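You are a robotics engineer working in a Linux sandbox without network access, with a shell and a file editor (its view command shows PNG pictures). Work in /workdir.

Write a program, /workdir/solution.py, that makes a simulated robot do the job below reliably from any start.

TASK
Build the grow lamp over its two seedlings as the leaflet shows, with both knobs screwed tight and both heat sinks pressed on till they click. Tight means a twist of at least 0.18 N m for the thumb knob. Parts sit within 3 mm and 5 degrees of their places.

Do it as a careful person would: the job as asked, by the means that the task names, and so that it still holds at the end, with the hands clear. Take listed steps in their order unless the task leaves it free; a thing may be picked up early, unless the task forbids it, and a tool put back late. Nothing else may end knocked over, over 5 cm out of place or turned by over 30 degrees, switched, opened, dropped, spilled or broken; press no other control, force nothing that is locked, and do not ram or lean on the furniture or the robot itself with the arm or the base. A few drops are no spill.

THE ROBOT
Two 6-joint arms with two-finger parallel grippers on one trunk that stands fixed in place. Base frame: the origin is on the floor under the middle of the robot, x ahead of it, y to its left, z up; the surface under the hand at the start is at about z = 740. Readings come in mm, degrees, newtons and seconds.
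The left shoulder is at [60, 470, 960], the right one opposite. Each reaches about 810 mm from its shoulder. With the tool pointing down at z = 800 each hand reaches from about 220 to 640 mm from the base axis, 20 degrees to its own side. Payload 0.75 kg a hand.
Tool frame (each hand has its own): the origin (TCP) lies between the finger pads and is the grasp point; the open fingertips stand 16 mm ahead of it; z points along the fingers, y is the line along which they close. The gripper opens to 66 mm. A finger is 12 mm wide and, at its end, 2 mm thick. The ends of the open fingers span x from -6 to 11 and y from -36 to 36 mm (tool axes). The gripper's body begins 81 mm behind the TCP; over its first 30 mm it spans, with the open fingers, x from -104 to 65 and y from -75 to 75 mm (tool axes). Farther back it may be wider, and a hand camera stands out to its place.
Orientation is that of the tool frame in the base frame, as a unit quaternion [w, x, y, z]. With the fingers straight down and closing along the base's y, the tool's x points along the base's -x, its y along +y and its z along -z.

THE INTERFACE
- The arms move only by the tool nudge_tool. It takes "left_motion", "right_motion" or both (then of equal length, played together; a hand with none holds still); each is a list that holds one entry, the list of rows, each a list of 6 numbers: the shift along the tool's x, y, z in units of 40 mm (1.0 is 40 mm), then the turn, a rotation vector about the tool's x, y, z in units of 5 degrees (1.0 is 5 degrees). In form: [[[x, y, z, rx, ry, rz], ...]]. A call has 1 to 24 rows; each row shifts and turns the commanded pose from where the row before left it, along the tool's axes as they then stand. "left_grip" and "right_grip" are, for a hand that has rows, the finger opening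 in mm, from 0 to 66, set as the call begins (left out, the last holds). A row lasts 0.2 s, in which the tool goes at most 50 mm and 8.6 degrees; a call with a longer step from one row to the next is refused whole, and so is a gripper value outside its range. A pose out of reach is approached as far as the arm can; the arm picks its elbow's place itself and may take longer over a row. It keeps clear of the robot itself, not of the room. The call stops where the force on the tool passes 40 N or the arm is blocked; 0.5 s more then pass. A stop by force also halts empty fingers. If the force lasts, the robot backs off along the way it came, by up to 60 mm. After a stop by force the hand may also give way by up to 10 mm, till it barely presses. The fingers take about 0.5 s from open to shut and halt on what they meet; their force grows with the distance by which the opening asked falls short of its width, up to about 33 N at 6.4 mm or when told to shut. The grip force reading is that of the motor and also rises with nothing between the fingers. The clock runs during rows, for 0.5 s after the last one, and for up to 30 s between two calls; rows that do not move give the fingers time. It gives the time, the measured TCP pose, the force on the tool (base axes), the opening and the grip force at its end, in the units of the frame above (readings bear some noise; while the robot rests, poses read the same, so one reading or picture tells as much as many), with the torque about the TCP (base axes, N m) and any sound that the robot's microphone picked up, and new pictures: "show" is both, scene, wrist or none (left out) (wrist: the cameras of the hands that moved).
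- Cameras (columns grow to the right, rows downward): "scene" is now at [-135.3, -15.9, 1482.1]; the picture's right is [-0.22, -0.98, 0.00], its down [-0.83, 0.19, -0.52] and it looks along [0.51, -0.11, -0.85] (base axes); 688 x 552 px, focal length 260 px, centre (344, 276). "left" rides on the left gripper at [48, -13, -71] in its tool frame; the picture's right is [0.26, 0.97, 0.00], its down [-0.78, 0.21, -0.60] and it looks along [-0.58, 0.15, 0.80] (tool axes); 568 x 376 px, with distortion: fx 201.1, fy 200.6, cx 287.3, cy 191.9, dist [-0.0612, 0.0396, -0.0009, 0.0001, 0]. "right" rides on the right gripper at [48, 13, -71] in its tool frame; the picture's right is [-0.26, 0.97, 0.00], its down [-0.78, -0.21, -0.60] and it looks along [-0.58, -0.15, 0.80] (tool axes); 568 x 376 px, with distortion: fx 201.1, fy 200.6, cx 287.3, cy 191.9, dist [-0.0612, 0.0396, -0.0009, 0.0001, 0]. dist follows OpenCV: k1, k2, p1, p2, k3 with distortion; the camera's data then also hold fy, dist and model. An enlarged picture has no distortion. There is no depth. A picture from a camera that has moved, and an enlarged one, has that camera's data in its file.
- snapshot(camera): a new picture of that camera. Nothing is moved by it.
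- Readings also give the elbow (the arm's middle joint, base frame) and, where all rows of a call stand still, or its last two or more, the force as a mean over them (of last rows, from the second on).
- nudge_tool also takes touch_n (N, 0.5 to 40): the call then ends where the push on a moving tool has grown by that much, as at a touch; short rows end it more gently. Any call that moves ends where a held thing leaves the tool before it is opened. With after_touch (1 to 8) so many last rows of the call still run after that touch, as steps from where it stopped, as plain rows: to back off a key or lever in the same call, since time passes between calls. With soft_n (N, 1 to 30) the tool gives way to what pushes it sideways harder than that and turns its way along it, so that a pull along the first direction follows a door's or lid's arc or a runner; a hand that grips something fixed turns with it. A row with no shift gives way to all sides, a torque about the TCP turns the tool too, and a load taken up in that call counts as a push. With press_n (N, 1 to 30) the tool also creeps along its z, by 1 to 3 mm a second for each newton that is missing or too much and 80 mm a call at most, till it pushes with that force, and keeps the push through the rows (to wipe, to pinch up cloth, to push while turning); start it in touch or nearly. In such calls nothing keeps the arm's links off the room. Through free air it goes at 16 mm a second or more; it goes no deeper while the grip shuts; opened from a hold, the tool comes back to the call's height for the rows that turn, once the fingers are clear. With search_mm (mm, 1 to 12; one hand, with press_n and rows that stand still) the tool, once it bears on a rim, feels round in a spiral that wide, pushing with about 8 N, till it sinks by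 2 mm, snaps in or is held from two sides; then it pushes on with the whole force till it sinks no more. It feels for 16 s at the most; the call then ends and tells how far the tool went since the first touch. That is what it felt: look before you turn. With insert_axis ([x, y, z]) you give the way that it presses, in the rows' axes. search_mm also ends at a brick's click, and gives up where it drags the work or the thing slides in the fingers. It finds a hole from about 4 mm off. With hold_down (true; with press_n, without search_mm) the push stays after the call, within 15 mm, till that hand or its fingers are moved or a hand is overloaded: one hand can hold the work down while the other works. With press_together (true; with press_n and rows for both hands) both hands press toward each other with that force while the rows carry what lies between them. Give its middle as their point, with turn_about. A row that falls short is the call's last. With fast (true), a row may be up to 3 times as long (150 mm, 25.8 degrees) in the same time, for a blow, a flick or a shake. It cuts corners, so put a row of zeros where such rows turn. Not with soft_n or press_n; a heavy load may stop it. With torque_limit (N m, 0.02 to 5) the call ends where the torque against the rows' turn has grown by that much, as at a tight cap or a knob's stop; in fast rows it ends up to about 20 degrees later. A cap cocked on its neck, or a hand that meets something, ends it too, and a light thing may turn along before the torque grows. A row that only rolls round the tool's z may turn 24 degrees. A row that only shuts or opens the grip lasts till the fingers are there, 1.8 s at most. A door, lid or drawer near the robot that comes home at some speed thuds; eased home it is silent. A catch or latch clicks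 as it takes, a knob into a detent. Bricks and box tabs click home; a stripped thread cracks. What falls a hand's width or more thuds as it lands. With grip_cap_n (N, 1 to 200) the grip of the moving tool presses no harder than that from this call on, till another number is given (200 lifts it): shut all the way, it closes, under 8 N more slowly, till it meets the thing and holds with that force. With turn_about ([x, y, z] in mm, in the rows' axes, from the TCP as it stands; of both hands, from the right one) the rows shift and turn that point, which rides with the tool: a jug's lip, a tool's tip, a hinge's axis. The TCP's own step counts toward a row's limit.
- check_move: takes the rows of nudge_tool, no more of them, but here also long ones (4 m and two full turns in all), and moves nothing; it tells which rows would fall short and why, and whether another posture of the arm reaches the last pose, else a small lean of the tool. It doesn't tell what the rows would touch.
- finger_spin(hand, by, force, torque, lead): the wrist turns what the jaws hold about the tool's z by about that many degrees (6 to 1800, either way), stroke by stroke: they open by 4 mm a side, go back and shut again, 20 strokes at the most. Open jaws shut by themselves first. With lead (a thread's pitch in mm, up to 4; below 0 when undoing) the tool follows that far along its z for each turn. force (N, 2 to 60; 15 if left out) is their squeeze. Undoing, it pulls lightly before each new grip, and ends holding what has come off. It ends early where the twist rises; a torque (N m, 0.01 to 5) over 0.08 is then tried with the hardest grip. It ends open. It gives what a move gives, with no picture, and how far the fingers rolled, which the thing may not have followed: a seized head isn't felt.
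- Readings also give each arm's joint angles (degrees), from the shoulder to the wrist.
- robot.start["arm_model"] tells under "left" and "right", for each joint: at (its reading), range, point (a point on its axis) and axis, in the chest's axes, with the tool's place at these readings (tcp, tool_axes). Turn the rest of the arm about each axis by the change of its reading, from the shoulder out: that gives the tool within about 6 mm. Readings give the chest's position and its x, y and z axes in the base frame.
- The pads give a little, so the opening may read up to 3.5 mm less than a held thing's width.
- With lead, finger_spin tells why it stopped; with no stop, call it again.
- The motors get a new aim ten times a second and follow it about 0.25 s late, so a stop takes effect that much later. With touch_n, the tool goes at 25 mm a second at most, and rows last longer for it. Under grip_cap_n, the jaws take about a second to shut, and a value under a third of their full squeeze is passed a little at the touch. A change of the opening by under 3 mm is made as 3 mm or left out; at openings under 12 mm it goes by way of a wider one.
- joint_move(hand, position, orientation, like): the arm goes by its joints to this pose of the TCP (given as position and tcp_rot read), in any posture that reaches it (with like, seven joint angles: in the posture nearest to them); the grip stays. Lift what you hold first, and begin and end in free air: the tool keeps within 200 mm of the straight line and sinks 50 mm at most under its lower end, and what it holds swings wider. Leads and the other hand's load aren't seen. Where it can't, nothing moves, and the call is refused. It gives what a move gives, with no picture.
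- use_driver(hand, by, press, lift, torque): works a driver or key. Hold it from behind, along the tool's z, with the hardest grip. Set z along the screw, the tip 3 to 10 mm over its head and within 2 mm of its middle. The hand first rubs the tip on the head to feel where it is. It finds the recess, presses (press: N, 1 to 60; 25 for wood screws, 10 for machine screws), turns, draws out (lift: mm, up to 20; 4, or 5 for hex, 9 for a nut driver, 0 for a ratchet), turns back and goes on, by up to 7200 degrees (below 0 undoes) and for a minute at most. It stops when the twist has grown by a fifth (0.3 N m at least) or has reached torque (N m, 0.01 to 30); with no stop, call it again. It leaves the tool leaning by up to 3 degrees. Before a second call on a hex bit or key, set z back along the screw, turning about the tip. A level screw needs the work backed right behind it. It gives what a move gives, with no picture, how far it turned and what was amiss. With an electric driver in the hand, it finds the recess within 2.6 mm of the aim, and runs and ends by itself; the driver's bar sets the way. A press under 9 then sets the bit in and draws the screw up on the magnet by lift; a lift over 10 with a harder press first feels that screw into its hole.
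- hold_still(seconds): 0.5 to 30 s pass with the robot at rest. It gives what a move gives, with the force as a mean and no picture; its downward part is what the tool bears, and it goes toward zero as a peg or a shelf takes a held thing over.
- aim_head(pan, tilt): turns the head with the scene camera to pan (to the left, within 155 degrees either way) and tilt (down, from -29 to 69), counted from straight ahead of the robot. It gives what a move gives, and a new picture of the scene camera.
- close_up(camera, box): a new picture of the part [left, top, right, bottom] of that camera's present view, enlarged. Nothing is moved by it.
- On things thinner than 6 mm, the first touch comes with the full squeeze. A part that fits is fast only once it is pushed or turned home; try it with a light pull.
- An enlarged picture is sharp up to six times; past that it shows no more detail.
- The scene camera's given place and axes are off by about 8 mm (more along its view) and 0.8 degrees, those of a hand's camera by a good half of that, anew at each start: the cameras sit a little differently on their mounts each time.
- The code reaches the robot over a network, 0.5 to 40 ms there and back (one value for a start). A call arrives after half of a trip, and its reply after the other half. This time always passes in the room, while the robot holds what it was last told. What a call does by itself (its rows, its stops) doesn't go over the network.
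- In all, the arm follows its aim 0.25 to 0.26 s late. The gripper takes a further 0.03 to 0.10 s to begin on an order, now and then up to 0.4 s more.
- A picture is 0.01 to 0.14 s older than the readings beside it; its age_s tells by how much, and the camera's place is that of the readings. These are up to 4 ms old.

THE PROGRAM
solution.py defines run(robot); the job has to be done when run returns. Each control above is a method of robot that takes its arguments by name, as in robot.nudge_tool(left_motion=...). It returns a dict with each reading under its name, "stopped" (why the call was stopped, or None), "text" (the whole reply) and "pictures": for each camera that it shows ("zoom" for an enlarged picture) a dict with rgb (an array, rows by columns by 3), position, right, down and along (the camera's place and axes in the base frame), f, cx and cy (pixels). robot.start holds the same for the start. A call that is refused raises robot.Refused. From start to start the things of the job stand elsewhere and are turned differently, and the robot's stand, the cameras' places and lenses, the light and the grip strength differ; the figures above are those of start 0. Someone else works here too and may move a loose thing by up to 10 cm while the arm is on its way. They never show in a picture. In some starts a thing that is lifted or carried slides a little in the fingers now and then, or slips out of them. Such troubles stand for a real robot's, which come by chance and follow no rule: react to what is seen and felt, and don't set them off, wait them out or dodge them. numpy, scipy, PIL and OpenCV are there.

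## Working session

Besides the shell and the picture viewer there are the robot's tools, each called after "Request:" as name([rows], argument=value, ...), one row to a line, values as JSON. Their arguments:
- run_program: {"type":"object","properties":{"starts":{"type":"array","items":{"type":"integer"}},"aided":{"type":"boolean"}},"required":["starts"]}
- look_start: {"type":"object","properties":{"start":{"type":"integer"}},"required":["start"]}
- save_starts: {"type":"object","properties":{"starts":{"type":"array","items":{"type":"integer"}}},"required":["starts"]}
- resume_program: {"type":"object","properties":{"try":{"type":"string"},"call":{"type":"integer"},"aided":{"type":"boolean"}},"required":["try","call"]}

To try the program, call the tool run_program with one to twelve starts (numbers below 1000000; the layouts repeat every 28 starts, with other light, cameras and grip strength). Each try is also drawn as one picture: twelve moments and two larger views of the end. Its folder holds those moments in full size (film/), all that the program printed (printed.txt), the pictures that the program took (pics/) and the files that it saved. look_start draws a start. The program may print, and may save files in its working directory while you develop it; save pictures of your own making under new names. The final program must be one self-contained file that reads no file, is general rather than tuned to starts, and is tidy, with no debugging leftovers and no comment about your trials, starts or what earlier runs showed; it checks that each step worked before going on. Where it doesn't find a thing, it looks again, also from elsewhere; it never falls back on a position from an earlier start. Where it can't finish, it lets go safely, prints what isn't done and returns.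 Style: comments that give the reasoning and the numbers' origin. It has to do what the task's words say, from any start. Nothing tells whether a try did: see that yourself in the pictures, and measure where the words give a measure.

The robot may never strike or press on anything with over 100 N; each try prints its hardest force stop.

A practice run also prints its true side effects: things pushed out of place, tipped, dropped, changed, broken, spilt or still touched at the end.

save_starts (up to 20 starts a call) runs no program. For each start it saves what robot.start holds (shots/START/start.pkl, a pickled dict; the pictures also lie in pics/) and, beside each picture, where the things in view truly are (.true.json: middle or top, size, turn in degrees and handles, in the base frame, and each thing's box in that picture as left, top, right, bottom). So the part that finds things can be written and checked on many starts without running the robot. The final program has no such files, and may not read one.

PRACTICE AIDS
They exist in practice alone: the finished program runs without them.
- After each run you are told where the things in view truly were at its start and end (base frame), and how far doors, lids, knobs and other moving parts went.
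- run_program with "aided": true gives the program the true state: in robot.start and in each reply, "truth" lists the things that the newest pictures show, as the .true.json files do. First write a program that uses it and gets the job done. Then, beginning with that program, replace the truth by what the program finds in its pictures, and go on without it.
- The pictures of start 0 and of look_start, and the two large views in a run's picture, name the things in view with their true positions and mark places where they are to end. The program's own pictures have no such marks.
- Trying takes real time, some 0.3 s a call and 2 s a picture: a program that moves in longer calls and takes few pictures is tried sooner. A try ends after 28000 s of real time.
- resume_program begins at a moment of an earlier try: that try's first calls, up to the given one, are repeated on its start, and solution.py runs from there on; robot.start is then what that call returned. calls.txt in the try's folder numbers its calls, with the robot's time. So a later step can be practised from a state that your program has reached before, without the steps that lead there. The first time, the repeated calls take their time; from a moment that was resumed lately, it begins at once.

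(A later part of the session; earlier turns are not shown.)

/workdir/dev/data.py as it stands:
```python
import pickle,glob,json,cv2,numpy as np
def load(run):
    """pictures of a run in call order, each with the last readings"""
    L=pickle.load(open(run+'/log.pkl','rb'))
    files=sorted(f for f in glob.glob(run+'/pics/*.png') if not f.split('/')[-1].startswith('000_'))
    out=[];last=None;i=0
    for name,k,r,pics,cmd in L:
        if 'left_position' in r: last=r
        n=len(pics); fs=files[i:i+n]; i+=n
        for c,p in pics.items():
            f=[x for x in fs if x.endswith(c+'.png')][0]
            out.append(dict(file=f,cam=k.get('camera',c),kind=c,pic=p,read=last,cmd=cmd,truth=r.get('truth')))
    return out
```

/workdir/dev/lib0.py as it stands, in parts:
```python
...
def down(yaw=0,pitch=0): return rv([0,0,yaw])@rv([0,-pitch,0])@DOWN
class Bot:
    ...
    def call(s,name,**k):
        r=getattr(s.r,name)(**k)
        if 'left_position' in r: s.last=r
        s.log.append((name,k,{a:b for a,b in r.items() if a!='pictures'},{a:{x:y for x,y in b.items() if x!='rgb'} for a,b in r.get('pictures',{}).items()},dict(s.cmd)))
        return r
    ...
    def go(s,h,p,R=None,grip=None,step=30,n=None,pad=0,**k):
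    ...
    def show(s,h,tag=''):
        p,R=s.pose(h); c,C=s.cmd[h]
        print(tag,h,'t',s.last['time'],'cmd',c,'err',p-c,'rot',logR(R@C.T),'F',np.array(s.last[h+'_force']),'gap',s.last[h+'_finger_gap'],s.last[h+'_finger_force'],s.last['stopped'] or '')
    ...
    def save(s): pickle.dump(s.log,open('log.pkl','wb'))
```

View /workdir/pics/a.png

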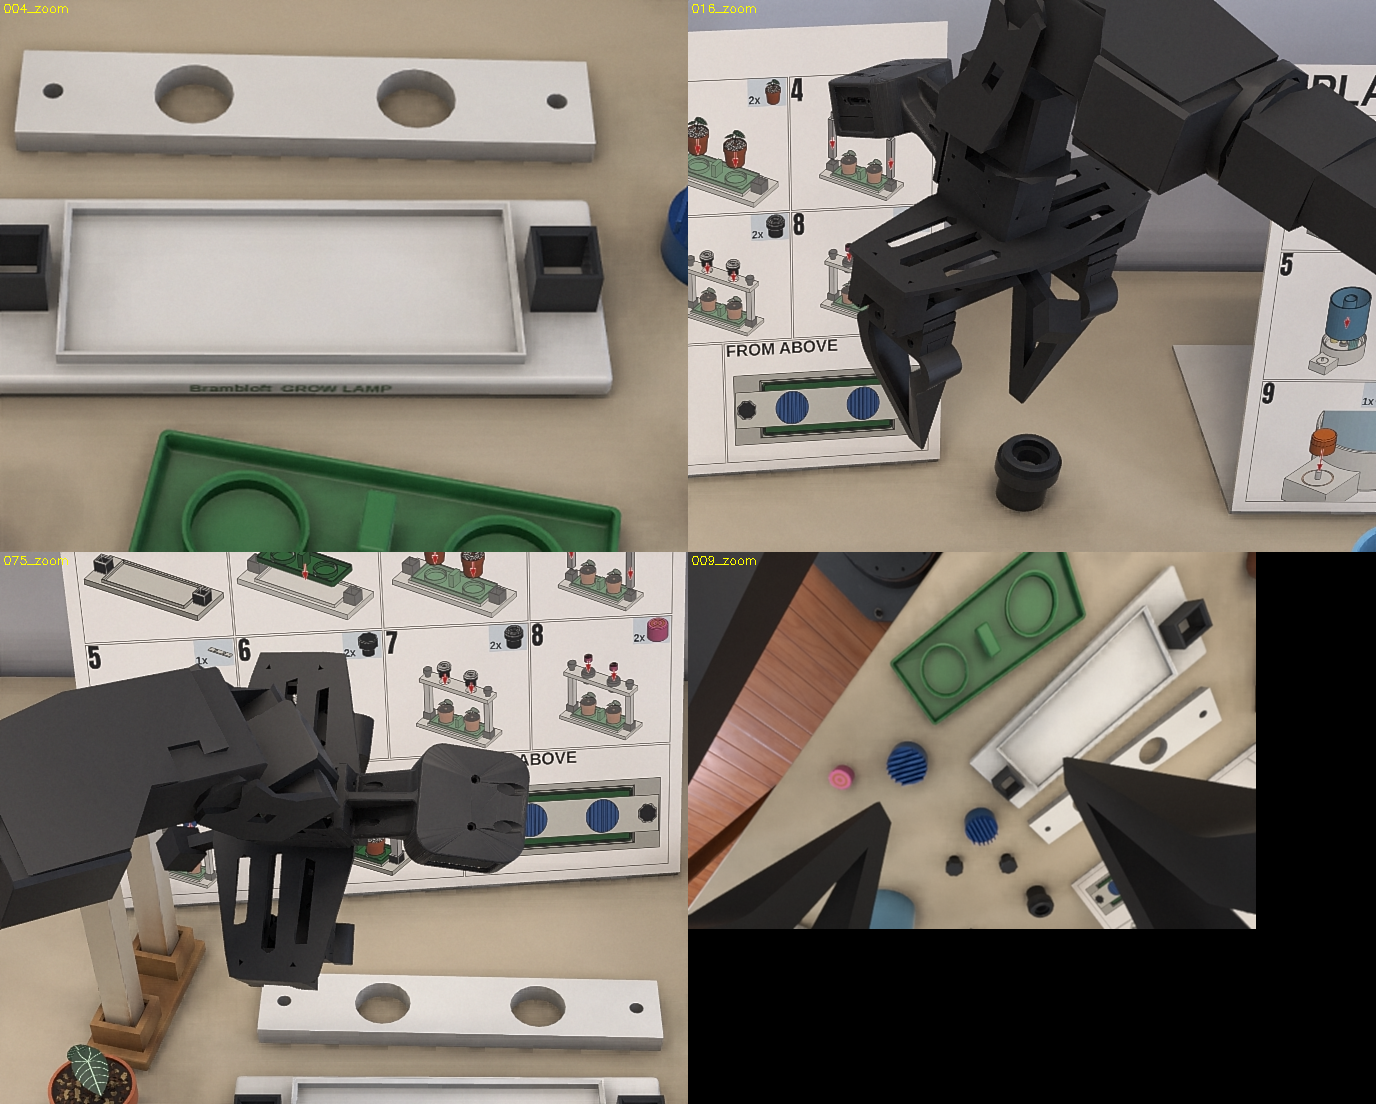

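```bash
cd /workdir/dev; cat > vis0.py <<'E'
import numpy as np, cv2
from scipy.spatial.transform import Rotation as Rot
np.set_printoptions(precision=2,suppress=True,linewidth=200)
def q2R(q): return Rot.from_quat([q[1],q[2],q[3],q[0]]).as_matrix()
def rv(v): return Rot.from_rotvec(np.radians(v)).as_matrix()
def logR(R): return np.degrees(Rot.from_matrix(R).as_rotvec())
def T(R=np.eye(3),p=(0,0,0)):
    M=np.eye(4);M[:3,:3]=R;M[:3,3]=p;return M
inv=np.linalg.inv
def tf(M,P): return np.asarray(P)@M[:3,:3].T+M[:3,3]
class View:
    def __init__(s,pic,rgb):
        s.rgb=rgb
        R=np.column_stack([pic['right'],pic['down'],pic['along']]); u,_,v=np.linalg.svd(R)
        s.pose=T(u@v,pic['position']); s.f=pic['f']; s.c=np.array([pic['cx'],pic['cy']])-0.5
        s.lab=cv2.cvtColor(rgb.astype(np.float32)/255,cv2.COLOR_RGB2Lab)
    def pix(s,C): return s.c+s.f*C[...,:2]/C[...,2:]
    def onplane(s,uv,z,pose=None):
        M=s.pose if pose is None else pose
        d=M[:3,:3]@np.append((np.array(uv)-s.c)/s.f,1); return M[:3,3]+d*(z-M[2,3])/d[2]
def view(d): return View(d['pic'],cv2.imread(d['file'])[:,:,::-1].copy())
def line(a,b,n):
    a,b=np.array(a,float),np.array(b,float); t=(np.arange(n)+.5)/n
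    return np.hstack([a+np.outer(t,b-a),np.tile((b-a)/np.linalg.norm(b-a),(n,1))])
def rect(x,y,hx,hy,z,nx,ny,m=0):
    return np.vstack([line((x-hx+m,y-hy,z),(x+hx-m,y-hy,z),nx),line((x+hx,y-hy+m,z),(x+hx,y+hy-m,z),ny),line((x+hx-m,y+hy,z),(x-hx+m,y+hy,z),nx),line((x-hx,y+hy-m,z),(x-hx,y-hy+m,z),ny)])
def circle(x,y,r,z,n):
    a=np.arange(n)*2*np.pi/n; c,s=np.cos(a),np.sin(a)
    return np.column_stack([x+r*c,y+r*s,z+0*a,-s,c,0*a])
def visible(E,eye,inside,far=80):
    d=eye-E[:,:3]; d/=np.linalg.norm(d,axis=1)[:,None]
    t=np.geomspace(0.7,far,40)
    return ~inside(E[:,None,:3]+t[None,:,None]*d[:,None,:]).any(1)
def search(v,M,E,L,sig=None):
    """M: object in camera. returns found pixel, normal, strength"""
    C=tf(M,E[:,:3]); u=v.pix(C); t=v.pix(C+0.01*E[:,3:6]@M[:3,:3].T)-u; t/=np.linalg.norm(t,axis=1)[:,None]+1e-12
    n=np.column_stack([t[:,1],-t[:,0]])
    s=np.arange(-L-2,L+2.01,0.5)
    prof=0
    for k in(-2,-1,0,1,2):
        g=(u[:,None]+s[None,:,None]*n[:,None]+k*t[:,None]).astype(np.float32)
        prof=prof+cv2.remap(v.lab,g[...,0],g[...,1],cv2.INTER_LINEAR,borderValue=(np.nan,)*3)/5
    gr=np.linalg.norm(prof[:,3:]-prof[:,:-3],axis=2); s=(s[3:]+s[:-3])/2
    gr=np.nan_to_num(gr)
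    pk=np.zeros_like(gr,bool); pk[:,1:-1]=(gr[:,1:-1]>=gr[:,2:])&(gr[:,1:-1]>gr[:,:-2])
    sc=np.sqrt(gr)*pk*np.exp(-0.5*(s/(sig or L*0.7))**2)
    j=np.clip(sc.argmax(1),1,len(s)-2); i=np.arange(len(E))
    a,b,c=gr[i,j-1],gr[i,j],gr[i,j+1]
    off=s[j]+0.5*np.clip(0.5*(a-c)/np.minimum(a-2*b+c,-1e-6),-1,1)
    st=b*(sc[i,j]>0)*(C[:,2]>10)
    return u+off[:,None]*n,n,st
def delta(x): return T(rv(x[3:6]),x[:3])
def draw(v,M,E,img=None,col=(0,0,255),sc=1):
    if img is None: img=cv2.resize(v.rgb[:,:,::-1],None,fx=sc,fy=sc,interpolation=cv2.INTER_CUBIC)
    for u in v.pix(tf(M,E[:,:3])):
        x,y=np.round((u+.5)*sc-.5).astype(int)
        if 0<=x<img.shape[1] and 0<=y<img.shape[0]: img[y,x]=col
    return img
def coarse(v,M,E,rad,step=2,yaws=(0,),scales=(1,),axis=None):
    g=cv2.GaussianBlur(v.lab,(0,0),step*0.6)
    gx=cv2.Sobel(g,cv2.CV_32F,1,0)/8; gy=cv2.Sobel(g,cv2.CV_32F,0,1)/8
    H,W=gx.shape[:2]; P=rad+2
    maps=[np.pad(np.tanh(np.linalg.norm(gx*np.cos(a)+gy*np.sin(a),axis=2)/2.0)-0.5*np.tanh(np.linalg.norm(-gx*np.sin(a)+gy*np.cos(a),axis=2)/2.0),2*P) for a in np.arange(12)*np.pi/12]
    best=(-1e9,)
    for yaw in yaws:
      for sc in scales:
        M1=M@T(rv([0,0,yaw])); M1[:3,3]*=sc
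        C=tf(M1,E[:,:3]); u=v.pix(C); t=v.pix(C+0.01*E[:,3:6]@M1[:3,:3].T)-u
        k=np.round(np.arctan2(-t[:,0],t[:,1])/np.pi*12).astype(int)%12
        S=0
        for (x,y),kk in zip(np.round(u).astype(int),k):
            if -P<x<W+P and -P<y<H+P: S=S+maps[kk][y+2*P-rad:y+2*P+rad+1:step,x+2*P-rad:x+2*P+rad+1:step]
        if np.isscalar(S): continue
        iy,ix=np.unravel_index(S.argmax(),S.shape)
        if S.max()>best[0]:
            c=C.mean(0); c2=c+np.array([ix*step-rad,iy*step-rad,0])*c[2]/v.f
            w=np.cross(c,c2)/np.linalg.norm(c)/np.linalg.norm(c2)
            best=(S.max(),T(rv(np.degrees(w)))@M1)
    return best[1],best[0]/len(E)
def fit(v,M,model,Ls=(8,5,3,2,2),prior=(20,20,20,5,5,5)):
    M0=M.copy()
    for L in Ls:
        E=model(inv(M)[:3,3]); q,n,st=search(v,M,E,L)
        w0=np.clip(st/6,0,1)
        for it in range(4):
            f=lambda x:((v.pix(tf(M@delta(x),E[:,:3]))-q)*n).sum(1)
            r=f(np.zeros(6)); J=np.column_stack([(f(e*1e-3)-r)/1e-3 for e in np.eye(6)])
            w=w0/(1+(r/(L*0.25))**2)**2
            D=inv(M0)@M; x0=np.r_[D[:3,3],logR(D[:3,:3])]; Pm=np.diag(1/np.array(prior,float)**2)*4
            M=M@delta(-np.linalg.solve(J.T@(w[:,None]*J)+Pm,J.T@(w*r)+Pm@x0))
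    return M,((np.abs(r)<0.8)&(st>2)).sum(),len(E)
E
python3 -c "
from vis0 import *
import data
D=data.load('../runs/006_start0')
v=view(D[1])
for name,z,pts in [('plate top',754,[(588,202),(611,378)]),('plate bot',740,[(609,394)]),('rim',762,[(64,202),(511,204),(526,354),(55,352)]),('rimin',762,[(72,208),(505,209),(518,348),(63,346)]),('sock',778,[(527,227),(597,226),(603,280),(531,281),(48,226),(45,280)]),('sockin',778,[(535,233),(590,233),(594,274),(538,274)]),('bar',754,[(23,51),(587,62),(596,143),(15,132),(53,91),(557,101),(154,93),(233,93),(377,99),(456,99)])]:
    print(name,[v.onplane(p,z)[:2].round(1).tolist() for p in pts])
im=cv2.imread(D[1]['file']); cv2.imwrite('../pics/a.png',cv2.resize(im[180:410,420:640],None,fx=4,fy=4,interpolation=cv2.INTER_CUBIC))
"
```

```text
plate top [[490.7, -151.5], [394.4, -151.5]]
plate bot [[395.8, -152.6]]
rim [[483.9, 83.5], [482.9, -115.5], [401.0, -115.4], [401.9, 82.7]]
rimin [[480.4, 79.8], [480.0, -112.6], [404.1, -112.3], [405.0, 79.5]]
sock [[456.7, -118.8], [457.3, -149.1], [427.9, -148.6], [427.4, -118.1], [457.2, 87.9], [427.8, 87.3]]
sockin [[453.4, -122.0], [453.4, -145.7], [431.1, -145.1], [431.1, -121.4]]
bar [[584.4, 109.4], [577.3, -159.8], [526.0, -158.8], [532.6, 109.5], [558.4, 93.5], [552.2, -143.2], [557.2, 45.9], [557.2, 8.7], [553.4, -58.8], [553.4, -95.9]]
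```

View /workdir/pics/a.png

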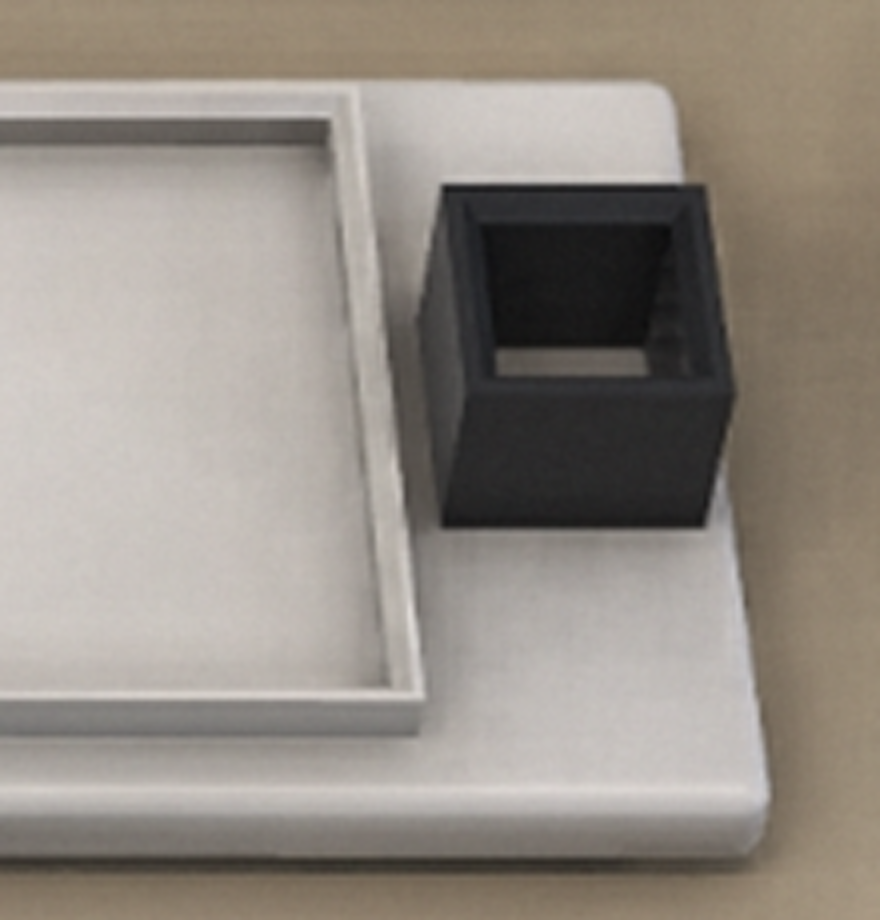

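```bash
cd /workdir/dev; cat > geo1.py <<'E'
from vis0 import *
import data,pickle,sys
from scipy.optimize import least_squares
G=dict(t=14,rx=98.5,ry=41.5,rz=21,so=15,sx=118,hx=52,hr=18.5,sr=4.5,bx=118,ox=111,oy=-10,oa=-1,si=10.5,sc=2)
def box(P,x,y,hx,hy,z0,z1): return (abs(P[...,0]-x)<hx)&(abs(P[...,1]-y)<hy)&(P[...,2]>z0)&(P[...,2]<z1)
def edges(g):
    E=[rect(0,0,g['rx'],g['ry'],g['rz'],24,10,3),rect(0,0,g['rx'],g['ry'],g['t'],24,10,3)]
    for s in(-1,1):
        x=s*g['sx'];h=g['so']
        E+=[rect(x,0,h,h,38,6,6,2),rect(x,0,h,h,g['t'],6,6,2),rect(x,0,g['si'],g['si'],g['t'],4,4,2)]+[line((x+a*h,b*h,g['t']+2),(x+a*h,b*h,36),4) for a in(-1,1) for b in(-1,1)]
    B=[rect(0,0,134,26,14,24,6,2)]+[circle(s*g['hx'],0,g['hr'],14,24) for s in(-1,1)]+[circle(s*g['bx'],0,g['sr'],14,10) for s in(-1,1)]
    B=np.vstack(B); M=T(rv([0,0,g['oa']]),(-g['oy'],g['ox'],0))
    B=np.hstack([tf(M,B[:,:3]),B[:,3:]@M[:3,:3].T])
    return np.vstack(E+[B])
def inside(P,g=G):
    m=box(P,0,0,136,50,0,g['t']-.05)|box(P,0,0,g['rx']-.05,g['ry']-.05,0,g['rz']-.05)&~box(P,0,0,g['rx']-2.5,g['ry']-2.5,0,99)
    for s in(-1,1): m|=box(P,s*g['sx'],0,g['so']-.05,g['so']-.05,0,37.95)&~box(P,s*g['sx'],0,g['si']+.05,g['si']+.05,0,99)
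    return m
def model(eye):
    E=edges(G); return E[visible(E,eye,inside)]
W=T(rv([0,0,-90]),(445,-40,740))
if __name__=='__main__':
  obs=[]
  for run in('006_start0','006_start28'):
    for d in data.load('../runs/'+run):
        if d['cam']=='scene': continue
        v=view(d); M=inv(v.pose)@W
        M,s=coarse(v,M,model(inv(M)[:3,3]),40,2,yaws=(-6,-4,-2,0,2,4,6),scales=(.96,1,1.04))
        M,n,N=fit(v,M,model)
        obs.append([d,v,M,n,run]); print(n,end=' ')
  keys=list(G)
  for rep in range(3):
    H=0;b=0
    for o in obs:
        d,v,M,n,run=o
        M,n,N=fit(v,M,model,Ls=(3,2)); o[2]=M;o[3]=n
        if n<120: continue
        E=edges(G); vis=visible(E,inv(M)[:3,3],inside); q,nn,st=search(v,M,E[vis],2.5)
        def f(x):
            g={k:G[k]+x[6+i] for i,k in enumerate(keys)}
            return ((v.pix(tf(M@delta(x[:6]),edges(g)[vis,:3]))-q)*nn).sum(1)
        n=6+len(keys); r=f(np.zeros(n)); J=np.column_stack([(f(e*1e-3)-r)/1e-3 for e in np.eye(n)])
        w=np.clip(st/6,0,1)/(1+(r/1.0)**2)**2
        A=J.T@(w[:,None]*J); c=J.T@(w*r)
        S=A[6:,:6]@inv(A[:6,:6]); H=H+A[6:,6:]-S@A[:6,6:]; b=b+c[6:]-S@c[:6]
    dx=-np.linalg.solve(H+np.eye(len(keys))*1,b)
    for i,k in enumerate(keys): G[k]+=dx[i]
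    print({k:round(float(x),2) for k,x in G.items()})
  pickle.dump([(d,v.pose,W@inv(M),n,run) for d,v,M,n,run in obs],open('poses1.pkl','wb'))
  ims=[draw(v,M,model(inv(M)[:3,3])) for d,v,M,n,run in obs[2:40:10]]
  cv2.imwrite('../pics/a.png',np.vstack([np.hstack(ims[:2]),np.hstack(ims[2:4])]))
  for d,v,M,n,run in obs[:44:2]:
    C=W@inv(M); h=d['cam']; tcp=np.array(d['read'][h+'_position']); D=C@inv(v.pose)
    print(h,n,'dTCP',tf(D,tcp)-tcp,'dR',logR(D[:3,:3]),d['read'][h+'_joint angles'])
E
time python3 geo1.py
```

```text
200 196 158 231 197 155 57 189 128 186 223 227 184 194 168 152 145 192 215 241 145 217 242 260 192 153 199 221 125 240 194 196 174 217 205 229 224 208 182 131 155 267 140 247 176 186 157 223 191 164 89 187 169 171 246 256 203 182 162 143 146 195 215 258 176 226 219 229 167 146 181 206 145 238 188 186 174 207 202 232 212 208 128 94 151 229 162 229 {'t': 14.3, 'rx': 98.47, 'ry': 41.47, 'rz': 21.22, 'so': 14.77, 'sx': 117.87, 'hx': 52.03, 'hr': 18.19, 'sr': 4.15, 'bx': 118.06, 'ox': 110.84, 'oy': -9.78, 'oa': -1.16, 'si': 10.43, 'sc': 2.0}
{'t': 14.48, 'rx': 98.55, 'ry': 41.49, 'rz': 21.4, 'so': 14.56, 'sx': 117.9, 'hx': 52.02, 'hr': 18.11, 'sr': 4.07, 'bx': 118.06, 'ox': 110.79, 'oy': -9.62, 'oa': -1.25, 'si': 10.38, 'sc': 2.0}
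{'t': 14.61, 'rx': 98.66, 'ry': 41.53, 'rz': 21.48, 'so': 14.41, 'sx': 117.93, 'hx': 52.01, 'hr': 18.1, 'sr': 4.05, 'bx': 118.06, 'ox': 110.81, 'oy': -9.54, 'oa': -1.32, 'si': 10.35, 'sc': 2.0}
right 202 dTCP [-6.89  1.82 -4.28] dR [ 0.8   1.19 -0.9 ] [53.1, 28.4, 0.0, 75.1, -2.6, 70.2, 57.9]
right 168 dTCP [-2.56 -3.72 -2.73] dR [ 0.07  0.83 -0.75] [56.8, 19.0, 0.0, 72.4, -1.4, 82.2, -65.2]
right 215 dTCP [-0.87  4.27 -0.74] dR [ 1.21  2.06 -0.37] [43.3, 39.5, 0.0, 43.6, 1.9, 89.6, 83.7]
right 57 dTCP [  4.8    5.06 -14.05] dR [-0.36 -0.7  -1.44] [52.7, 24.4, 0.0, 78.8, 0.6, 79.7, 100.3]
right 137 dTCP [-7.04 -1.22  2.43] dR [ 0.75  1.98 -0.85] [39.5, 30.9, 0.0, 78.9, -1.1, 63.1, 8.4]
right 262 dTCP [-2.68 -0.88 -1.27] dR [ 0.19  2.04 -0.88] [52.1, 14.5, 0.0, 82.3, -0.8, 78.8, -3.1]
right 210 dTCP [-5.03  3.44  4.6 ] dR [ 0.57  2.84 -1.05] [50.4, 20.7, 0.0, 85.1, -4.3, 68.7, 49.2]
right 192 dTCP [-0.93  3.18 -4.87] dR [ 1.28  1.37 -0.14] [49.6, 40.3, 0.0, 37.2, -0.7, 104.3, 111.8]
right 169 dTCP [-1.67  4.94 -2.37] dR [ 0.99  1.62 -1.07] [47.3, 34.9, 0.0, 67.8, -0.3, 76.5, 93.1]
right 232 dTCP [ 2.56 -3.14  1.82] dR [ 0.71  2.96 -0.43] [34.5, 23.4, 0.0, 67.1, -1.5, 85.2, -22.0]
right 151 dTCP [-2.43 -5.39  3.38] dR [ 0.34  3.15 -0.9 ] [47.5, 42.4, 0.0, 58.0, -2.2, 70.5, -11.7]
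left 255 dTCP [ 1.62 -5.32  0.24] dR [-0.19 -0.01 -2.19] [59.8, 32.5, 0.0, 50.6, -0.1, 93.0, -15.7]
left 213 dTCP [ 3.28 -1.98  4.25] dR [-0.17  0.22 -2.14] [44.0, 22.3, 0.0, 80.9, 1.6, 71.3, 7.7]
left 225 dTCP [ 3.35  0.3  -0.11] dR [-0.51  0.08 -2.19] [55.3, 19.1, 0.0, 75.1, 1.0, 81.4, 66.9]
left 167 dTCP [ 2.58 11.12  5.28] dR [-1.54  1.06 -2.96] [66.9, 26.3, 0.0, 61.8, -1.1, 90.4, 115.0]
left 229 dTCP [1.8  2.45 1.53] dR [-0.49  0.42 -2.35] [68.5, 28.9, 0.0, 58.2, -3.0, 87.8, 96.6]
left 185 dTCP [0.74 2.53 2.27] dR [-0.51  0.33 -2.21] [52.8, 33.0, 0.0, 52.2, -1.6, 90.4, 100.2]
left 222 dTCP [ 3.3  -2.93  2.56] dR [-0.15  0.22 -2.19] [46.4, 27.5, 0.0, 71.1, -1.1, 75.9, -1.2]
left 258 dTCP [ 1.89 -5.6   4.44] dR [ 0.19  0.65 -2.17] [51.2, 42.0, 0.0, 44.6, -2.4, 86.4, -43.1]
left 194 dTCP [ 2.48 -1.65 10.39] dR [-0.18  1.41 -1.99] [54.0, 28.4, 0.0, 68.1, 0.6, 82.8, 68.6]
left 178 dTCP [2.59 2.23 1.04] dR [-0.59  0.51 -2.18] [60.3, 30.4, 0.0, 61.7, 0.0, 87.4, 94.8]
left 143 dTCP [ 5.   10.75 11.65] dR [-1.91  1.73 -2.7 ] [54.6, 23.9, 0.0, 64.6, 1.6, 93.3, 76.8]
real	0m29.127s
user	0m25.055s
sys	0m4.270s
```

View /workdir/pics/a.png

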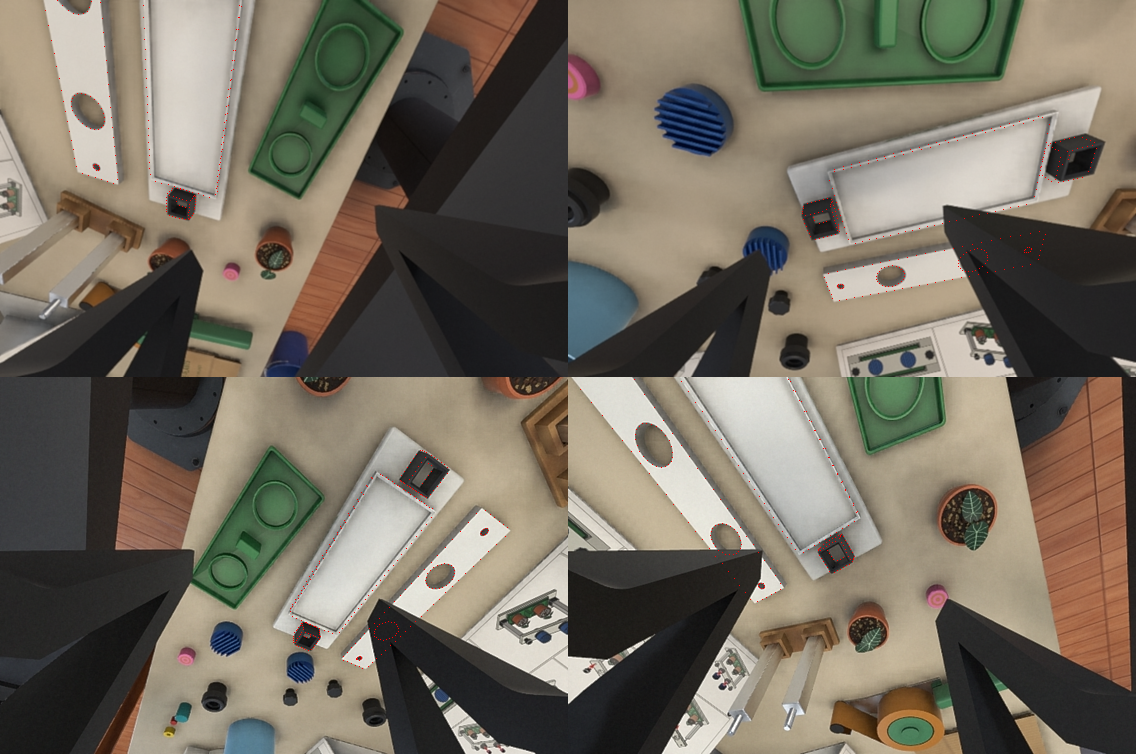

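```bash
cd /workdir/dev; cat > kin0.py <<'E'
from vis0 import *
def chain(h,q):
    """joint points, axes, tool pose; q six angles"""
    s=1 if h=='right' else -1
    S=np.array([60,-470*s,960.]); R1=rv([0,0,s*q[0]]); y=R1[:,1]
    E=S+R1@rv([0,q[1],0])@[60,0,300]; R3=R1@rv([0,q[1]+q[2],0]); Wp=E+300*R3[:,2]
    R4=R3@rv([0,0,s*q[3]]); R5=R4@rv([0,q[4],0]); R6=R5@rv([0,0,s*q[5]])
    return np.array([S,S,E,Wp,Wp,Wp]),np.array([[0,0,s],y,y,s*R3[:,2],R4[:,1],s*R5[:,2]]),T(R6,Wp+200*R6[:,2])
def q6(r,h): return np.delete(np.array(r[h+'_joint angles']),2)
E
cat > geo2.py <<'E'
from kin0 import *
import geo1,data,pickle
from geo1 import G,W,model,edges,inside
G.update({'t': 14.5, 'rx': 98.6, 'ry': 41.5, 'rz': 21.5, 'so': 14.5, 'sx': 118, 'hx': 52, 'hr': 18.1, 'sr': 4.05, 'bx': 118.0, 'ox': 110.8, 'oy': -9.55, 'oa': -1.3, 'si': 10.35})
P=pickle.load(open('poses1.pkl','rb'))
from scipy.optimize import least_squares
def ik_near(h,M,q):
    f=lambda x:(lambda A:np.r_[A[:3,3]-M[:3,3],3*logR(A[:3,:3]@M[:3,:3].T)])(chain(h,x)[2])
    return least_squares(f,q).x
for run in('006_start0','006_start28'):
  for h in('right','left'):
    O=[]
    for d,Cr,Ct,n,r in P:
        if r!=run or d['cam']!=h: continue
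        q=q6(d['read'],h); pts,ax,M=chain(h,q)
        qc=ik_near(h,T(d['cmd'][h][1],d['cmd'][h][0]),q)
        Mr=T(q2R(d['read'][h+'_tcp_rot']),d['read'][h+'_position'])
        com=M[:3,3]-110*M[:3,2]-15*M[:3,0]
        masses=[(0.8,(pts[1]+pts[2])/2,1),(0.7,(pts[2]+pts[3])/2,3),(1.0,com,5)]
        tau=np.array([sum(m*np.cross(c-pts[j],[0,0,-9.81e-3])@ax[j] for m,c,k in masses if k>=j) for j in range(6)])
        O.append(dict(v=view(d),Cr=Cr,Ct=Ct,n=n,pts=pts,ax=ax,M=M,tau=tau,dq=qc-q,Mr=Mr))
    print(run,h,'fk err',np.abs([o['M'][:3,3]-o['Mr'][:3,3] for o in O]).max(0),np.abs([logR(o['M'][:3,:3]@o['Mr'][:3,:3].T) for o in O]).max(0))
    def cam(o,x):
        dq=x[:6]+x[12:18]*o['tau']+x[18:24]*np.tanh(o['dq']/0.1)
        D=np.eye(4)
        for j in range(6):
            R=rv(o['ax'][j]*dq[j]); D=D@T(R,o['pts'][j]-R@o['pts'][j])
        return T(rv(x[27:30]),x[24:27])@D@o['Mr']@delta(x[6:12])@inv(o['Mr'])@o['Cr']
    for name,pr in(('offsets',[3]*6+[5]*3+[.5]*3+[1e-4]*12+[1]*3+[1e-3,1e-3,.01]),('all',[3]*6+[5]*3+[.5]*3+[1]*12+[1]*3+[1e-3,1e-3,.01])):
        pr=np.array(pr,float)
        def f(x): return np.concatenate([((o['v'].pix(tf(inv(cam(o,x))@W,o['E']))-o['u'])).ravel()*.3 for o in O if o['n']>160]+[x/pr])
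        for o in O:
            M=inv(o['Ct'])@W; E=model(inv(M)[:3,3]); q,n,st=search(o['v'],M,E,2); u=o['v'].pix(tf(M,E[:,:3])); ok=(st>3)&(np.linalg.norm(q-u,axis=1)<1)
            o['E']=E[ok][::10,:3]; o['u']=u[ok][::10]
        x=least_squares(f,np.zeros(30),loss='soft_l1',x_scale=pr).x
        print(name,'dq',x[:6],'cam',x[6:12],'\n  sag',x[12:18],'play',x[18:24],x[24:27])
        print('  px',np.array([np.sqrt(((o['v'].pix(tf(inv(cam(o,x))@W,o['E']))-o['u'])**2).sum(1).mean()) for o in O if o['n']>160]).round(1))
print(np.array([o['tau'] for o in O[:4]]),np.array([o['dq'] for o in O[:10]]))
E
time python3 geo2.py
```

```text
006_start0 right fk err [0.62 0.9  0.98] [0.14 0.13 0.2 ]
offsets dq [-0.62  0.08 -0.17  1.75  0.34 -0.05] cam [3.85 2.17 1.84 0.1  0.58 0.01] 
  sag [ 0.  0. -0. -0. -0. -0.] play [ 0.  0. -0. -0. -0.  0.] [ 0.1  -0.3   0.49]
  px [1.2 0.7 0.7 1.4 0.4 0.3 1.7 0.7 0.7 3.2 0.5 1.3 1.1 0.7 0.8 0.8 1.4 2.5]
all dq [-0.67  0.2  -0.2   1.75  0.46 -0.14] cam [ 4.3   2.    1.01  0.04  0.52 -0.  ] 
  sag [ 0.   -0.01  0.01 -0.12 -0.49 -0.09] play [ 0.05 -0.01 -0.02 -0.02 -0.04  0.02] [0.15 0.34 0.19]
  px [1.  0.8 0.6 1.4 0.9 0.4 1.6 1.  0.7 2.7 0.5 1.  0.8 0.8 0.9 0.8 1.2 2. ]
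006_start0 left fk err [0.83 0.76 0.97] [0.15 0.14 0.16]
offsets dq [-0.15  0.39 -0.33  0.51 -0.34 -2.33] cam [-3.12  1.02 -3.02 -0.12  0.02  0.07] 
  sag [-0.  0. -0.  0. -0. -0.] play [ 0.  0. -0. -0.  0. -0.] [-1.67  0.73  0.39]
  px [0.5 0.5 0.4 0.6 0.6 1.5 0.4 0.3 0.4 0.4 1.1 0.4 0.6 0.5 0.7 3.2 0.9 0.6 0.7]
all dq [-0.03 -0.23  0.1   0.43 -0.4  -2.19] cam [-3.18  1.35 -3.4  -0.02  0.03  0.07] 
  sag [ 0.    0.05 -0.01  0.36 -0.3   0.06] play [ 0.01  0.    0.01 -0.01  0.03 -0.07] [-0.53  0.13  0.05]
  px [0.4 0.4 0.5 0.7 0.4 1.1 0.3 0.4 0.3 0.4 1.  0.5 0.5 0.6 0.6 2.9 0.8 0.3 0.4]
006_start28 right fk err [0.79 0.87 1.02] [0.19 0.13 0.14]
offsets dq [-0.62  0.02 -0.03  1.64  0.19 -0.2 ] cam [ 1.01  1.61 -2.99  0.45  0.03  0.  ] 
  sag [-0.  0.  0. -0. -0. -0.] play [ 0. -0.  0.  0. -0.  0.] [-0.47  0.05  1.88]
  px [2.6 0.7 0.7 0.5 0.4 0.6 0.5 3.5 0.7 0.8 0.8 2.7 0.9 1.1 0.7 0.8 1.  1.  0.7 1.4 0.7]
all dq [-0.63 -0.45 -0.21  1.55  0.23 -0.23] cam [ 1.41  1.33 -3.69  0.33  0.04 -0.  ] 
  sag [-0.    0.04  0.11 -0.32 -0.51 -0.01] play [ 0.03 -0.02  0.04  0.05  0.02  0.08] [-0.03  1.06  0.83]
  px [2.5 0.5 0.5 0.6 0.7 0.3 0.5 2.9 0.7 0.6 0.9 2.1 0.8 0.7 0.6 0.9 1.4 1.1 0.6 1.2 0.6]
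006_start28 left fk err [0.59 1.03 0.88] [0.15 0.12 0.21]
offsets dq [-0.01  0.39 -0.49  0.48 -0.37 -2.71] cam [ 1.41  3.23 -3.27  0.39  0.16  0.06] 
  sag [ 0.  0. -0.  0. -0. -0.] play [ 0.  0.  0. -0. -0.  0.] [-1.87 -0.04  0.37]
  px [0.9 0.6 0.3 1.  1.4 0.8 0.3 0.6 0.3 0.3 0.5 0.2 0.6 0.3 0.4 3.3 0.6 1.5 0.3]
all dq [ 0.13 -0.35 -1.51  0.43 -0.45 -2.56] cam [ 1.45  3.11 -3.74  0.38  0.18  0.06] 
  sag [-0.    0.06  0.35  0.21 -0.57  0.01] play [-0.   -0.    0.   -0.01 -0.04  0.02] [-0.51 -0.24  0.16]
  px [0.8 0.5 0.3 0.9 1.1 0.7 0.3 0.6 0.2 0.3 0.3 0.4 0.7 0.1 0.2 3.3 0.5 1.4 0.3]
[[ 0.    8.5   4.15 -0.04  0.2  -0.  ]
 [ 0.    8.53  4.18 -0.08  0.2  -0.01]
 [ 0.    7.59  4.1   0.    0.23  0.01]
 [ 0.    8.55  4.44  0.19  0.47 -0.08]] [[-0.1   0.52 -0.47  0.52  0.32 -0.4 ]
 [-0.25 -0.46  0.04  0.17  0.3  -0.38]
 [-0.25 -1.61  0.56  0.12 -0.32  0.52]
 [ 0.05  0.21  0.29 -0.07 -0.82 -0.28]
 [-0.17 -1.58  0.39  0.15 -0.14  0.29]
 [-0.01 -1.35  0.48  0.53 -0.2  -0.4 ]
 [-0.04  0.71 -0.69  0.4   0.67  0.18]
 [-0.03  0.35 -0.22  0.05  0.36 -0.11]
 [ 0.11  0.35 -0.17  0.31  0.23  0.44]
 [-0.15  0.22 -0.01  0.18  0.15 -0.25]]
real	0m8.931s
user	0m14.556s
sys	0m0.176s
```

```bash
cd /workdir
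cat > dev/e3.py <<'E'
def run(robot):
    b=Bot(robot); h='right'
    b.go('left',[250,400,1050],down())
    p=np.array([450,-200,900.]); b.go(h,p+[0,0,60],down()); b.go(h,p,n=6)
    rad=np.array([390,270,0.]); rad/=np.linalg.norm(rad); tan=np.array([-rad[1],rad[0],0]); z=np.array([0,0,1.])
    for d,seq in((z,[-1]*6+[1.5]*16+[-1.5]*16),(rad,[1]*12+[-1]*16+[1]*4),(tan,[.5]*10+[-.5]*14)):
        for s in seq:
            p=p+s*d; b.go(h,p,n=1)
        for k in range(3): b.call('hold_still',seconds=2)
    # touch on the table
    b.go(h,[420,-290,790],down(),grip=0,pad=3); b.show(h,'above')
    b.go(h,[420,-290,740],n=12,touch_n=4); b.show(h,'touch'); print(b.last['text'].split('right_elbow')[1])
    b.go(h,b.cmd[h][0],n=3); b.show(h,'zero')
    b.go(h,b.cmd[h][0]+[0,0,40],n=4); b.show(h,'up')
    b.go(h,b.cmd[h][0]+[0,0,-20],n=4); b.show(h,'dn')
    for k in range(12):
        b.go(h,b.cmd[h][0]+[0,0,-4],n=1,pad=2); b.show(h,'push')
        if b.last['stopped']: break
    b.go(h,b.cmd[h][0]+[0,0,100],n=6)
    b.save()
E
cat dev/lib0.py dev/e3.py > solution.py
```

```text
(no output)
```

Request:
run_program(starts=[0])

```text
start 0: the program ran to its end; ended at 118 s after 122 calls; force stops 1, the hardest at 42 N; side effects: none; picture: runs/007_start0/film.png
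truly, at the start (base frame, mm): lamp base middle [445.0, -40.0, 759.0], turned -90.0 degrees; pot saucer middle [315.0, -71.0, 757.0], turned -102.0 degrees; lamp bar middle [556.0, -50.0, 747.0], turned -91.0 degrees; square post middle [537.0, 171.0, 832.0], turned -104.0 degrees; seedling pot middle [309.0, 104.0, 780.0], turned 62.0 degrees; lamp shade middle [663.0, -270.0, 762.0], turned -71.0 degrees; light module middle [365.0, 189.0, 749.0], turned 5.0 degrees; square post middle [601.0, 154.0, 832.0], turned -104.0 degrees; seedling pot middle [457.0, 178.0, 780.0], turned -167.0 degrees; lamp shade middle [366.0, -366.0, 762.0], turned 135.0 degrees; light module middle [293.0, -300.0, 749.0], turned 141.0 degrees; thumb knob middle [497.0, -312.0, 753.0], turned 81.0 degrees; heat sink middle [475.0, -232.0, 755.0], turned -110.0 degrees; thumb knob middle [558.0, -252.0, 753.0], turned 113.0 degrees; heat sink middle [340.0, -228.0, 755.0], turned 150.0 degrees; post holder middle [569.0, 163.0, 754.0], turned -104.0 degrees
truly, at the end (base frame, mm): lamp base middle [445.0, -40.0, 759.0], turned -90.0 degrees; pot saucer middle [315.0, -71.0, 757.0], turned -102.0 degrees; lamp bar middle [556.0, -50.0, 747.0], turned -91.0 degrees; square post middle [537.0, 171.0, 832.0], turned -104.0 degrees; seedling pot middle [309.0, 104.0, 780.0], turned 62.0 degrees; lamp shade middle [663.0, -270.0, 762.0], turned -71.0 degrees; light module middle [365.0, 189.0, 749.0], turned 5.0 degrees; square post middle [601.0, 154.0, 832.0], turned -104.0 degrees; seedling pot middle [457.0, 178.0, 780.0], turned -167.0 degrees; lamp shade middle [366.0, -366.0, 762.0], turned 135.0 degrees; light module middle [293.0, -300.0, 749.0], turned 141.0 degrees; thumb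 knob middle [497.0, -312.0, 753.0], turned 81.0 degrees; heat sink middle [475.0, -232.0, 755.0], turned -110.0 degrees; thumb knob middle [558.0, -252.0, 753.0], turned 113.0 degrees; heat sink middle [340.0, -228.0, 755.0], turned 150.0 degrees; filter cartridge middle [325.0, -452.0, 756.0], turned 90.0 degrees
truly, parts that move: brown carton right bottom flap turns from 90 (shut) to 0 (open) degrees: -0 at the start, -0 to -0 on the way, -0 at the end
0. -290.  790.] err [ 0.8  2.9 -1.2] rot [0.11 0.46 0.11] F [5.9 3.7 0.2] gap 0.0 25.2 
touch right t 101.5 cmd [ 420. -290.  740.] err [ 3.6  4.  16. ] rot [ 0.46 -0.57  0.  ] F [-0.4  0.   2.8] gap 0.0 25.2 stopped in row 12 (right hand): the force on the tool changed by as much as was asked; the commanded pose now lies on the row's line, as far along as the tool got
: [247.1, -376.1, 1183.0]
right joints allow a turn about the tool's z of: [150.0, -200.0]
chest position: [-0.2, 0.1, 960.0]
chest axes: [[1.0, 0.0, 0.0001], [0.0, 1.0, -0.0001], [-0.0001, 0.0001, 1.0]]
head pan, tilt: [-12.5, 58.7]
stopped in row 12 (right hand): the force on the tool changed by as much as was asked; the commanded pose now lies on the row's line, as far along as the tool got
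zero right t 102.7 cmd [ 420. -290.  740.] err [ 3.5  4.  16.1] rot [ 0.46 -0.57  0.11] F [-0.8  0.3  0.3] gap 0.0 24.8 
up right t 104.0 cmd [ 420. -290.  780.] err [-1.6  1.5  4.9] rot [-0.23  0.69  0.11] F [ 2.6  1.2 -5.6] gap 0.0 25.5 
dn right t 105.3 cmd [ 420. -290.  760.] err [ 4.7  4.8 21.7] rot [ 0.69 -1.03  0.23] F [-2.  -0.4  3. ] gap 0.0 25.1 
push right t 106.4 cmd [ 420. -290.  756.] err [ 5.2  4.7 22.1] rot [ 0.69 -1.15  0.23] F [-1.7 -0.9  3.6] gap 0.0 25.0 
push right t 107.5 cmd [ 420. -290.  752.] err [ 5.3  4.8 22.2] rot [ 0.69 -1.03  0.11] F [-1.9 -1.1  4.1] gap 0.0 25.0 
push right t 108.7 cmd [ 420. -290.  748.] err [ 5.5  4.9 22.6] rot [ 0.69 -1.15  0.11] F [-0.5 -0.5  3.8] gap 0.0 24.9 
push right t 109.8 cmd [ 420. -290.  744.] err [ 5.3  4.6 22. ] rot [ 0.69 -1.15  0.11] F [-1.9 -0.5  5. ] gap 0.0 24.3 
push right t 110.9 cmd [ 420. -290.  740.] err [ 5.3  4.8 22.4] rot [ 0.69 -1.15  0.11] F [-1.8 -0.2  3.3] gap 0.0 24.6 
push right t 112.0 cmd [ 420. -290.  736.] err [ 5.2  4.9 22. ] rot [ 0.69 -1.15  0.11] F [-1.9 -0.8  4.1] gap 0.0 25.0 
push right t 113.1 cmd [ 420. -290.  732.] err [ 5.4  4.9 24.3] rot [ 0.69 -1.15  0.11] F [-5.2 -4.1  9.7] gap 0.0 25.3 
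push right t 114.2 cmd [ 420. -290.  728.] err [ 5.5  4.8 28.1] rot [ 0.69 -1.15  0.11] F [-8.5 -6.  20.6] gap 0.0 25.8 
push right t 115.4 cmd [ 420. -290.  724.] err [ 5.6  4.8 32. ] rot [ 0.8  -1.03  0.11] F [-10.6  -6.1  27.8] gap 0.0 25.5 
push right t 116.5 cmd [ 420. -290.  720.] err [ 6.2  6.7 36.3] rot [ 0.69 -1.38  0.46] F [-0.5  0.1 -0.4] gap 0.0 0.0 stopped in row 3 (right hand): the force on the tool passed its limit at 42 N (the readings are from after the stop); the commanded pose is now the measured one
```

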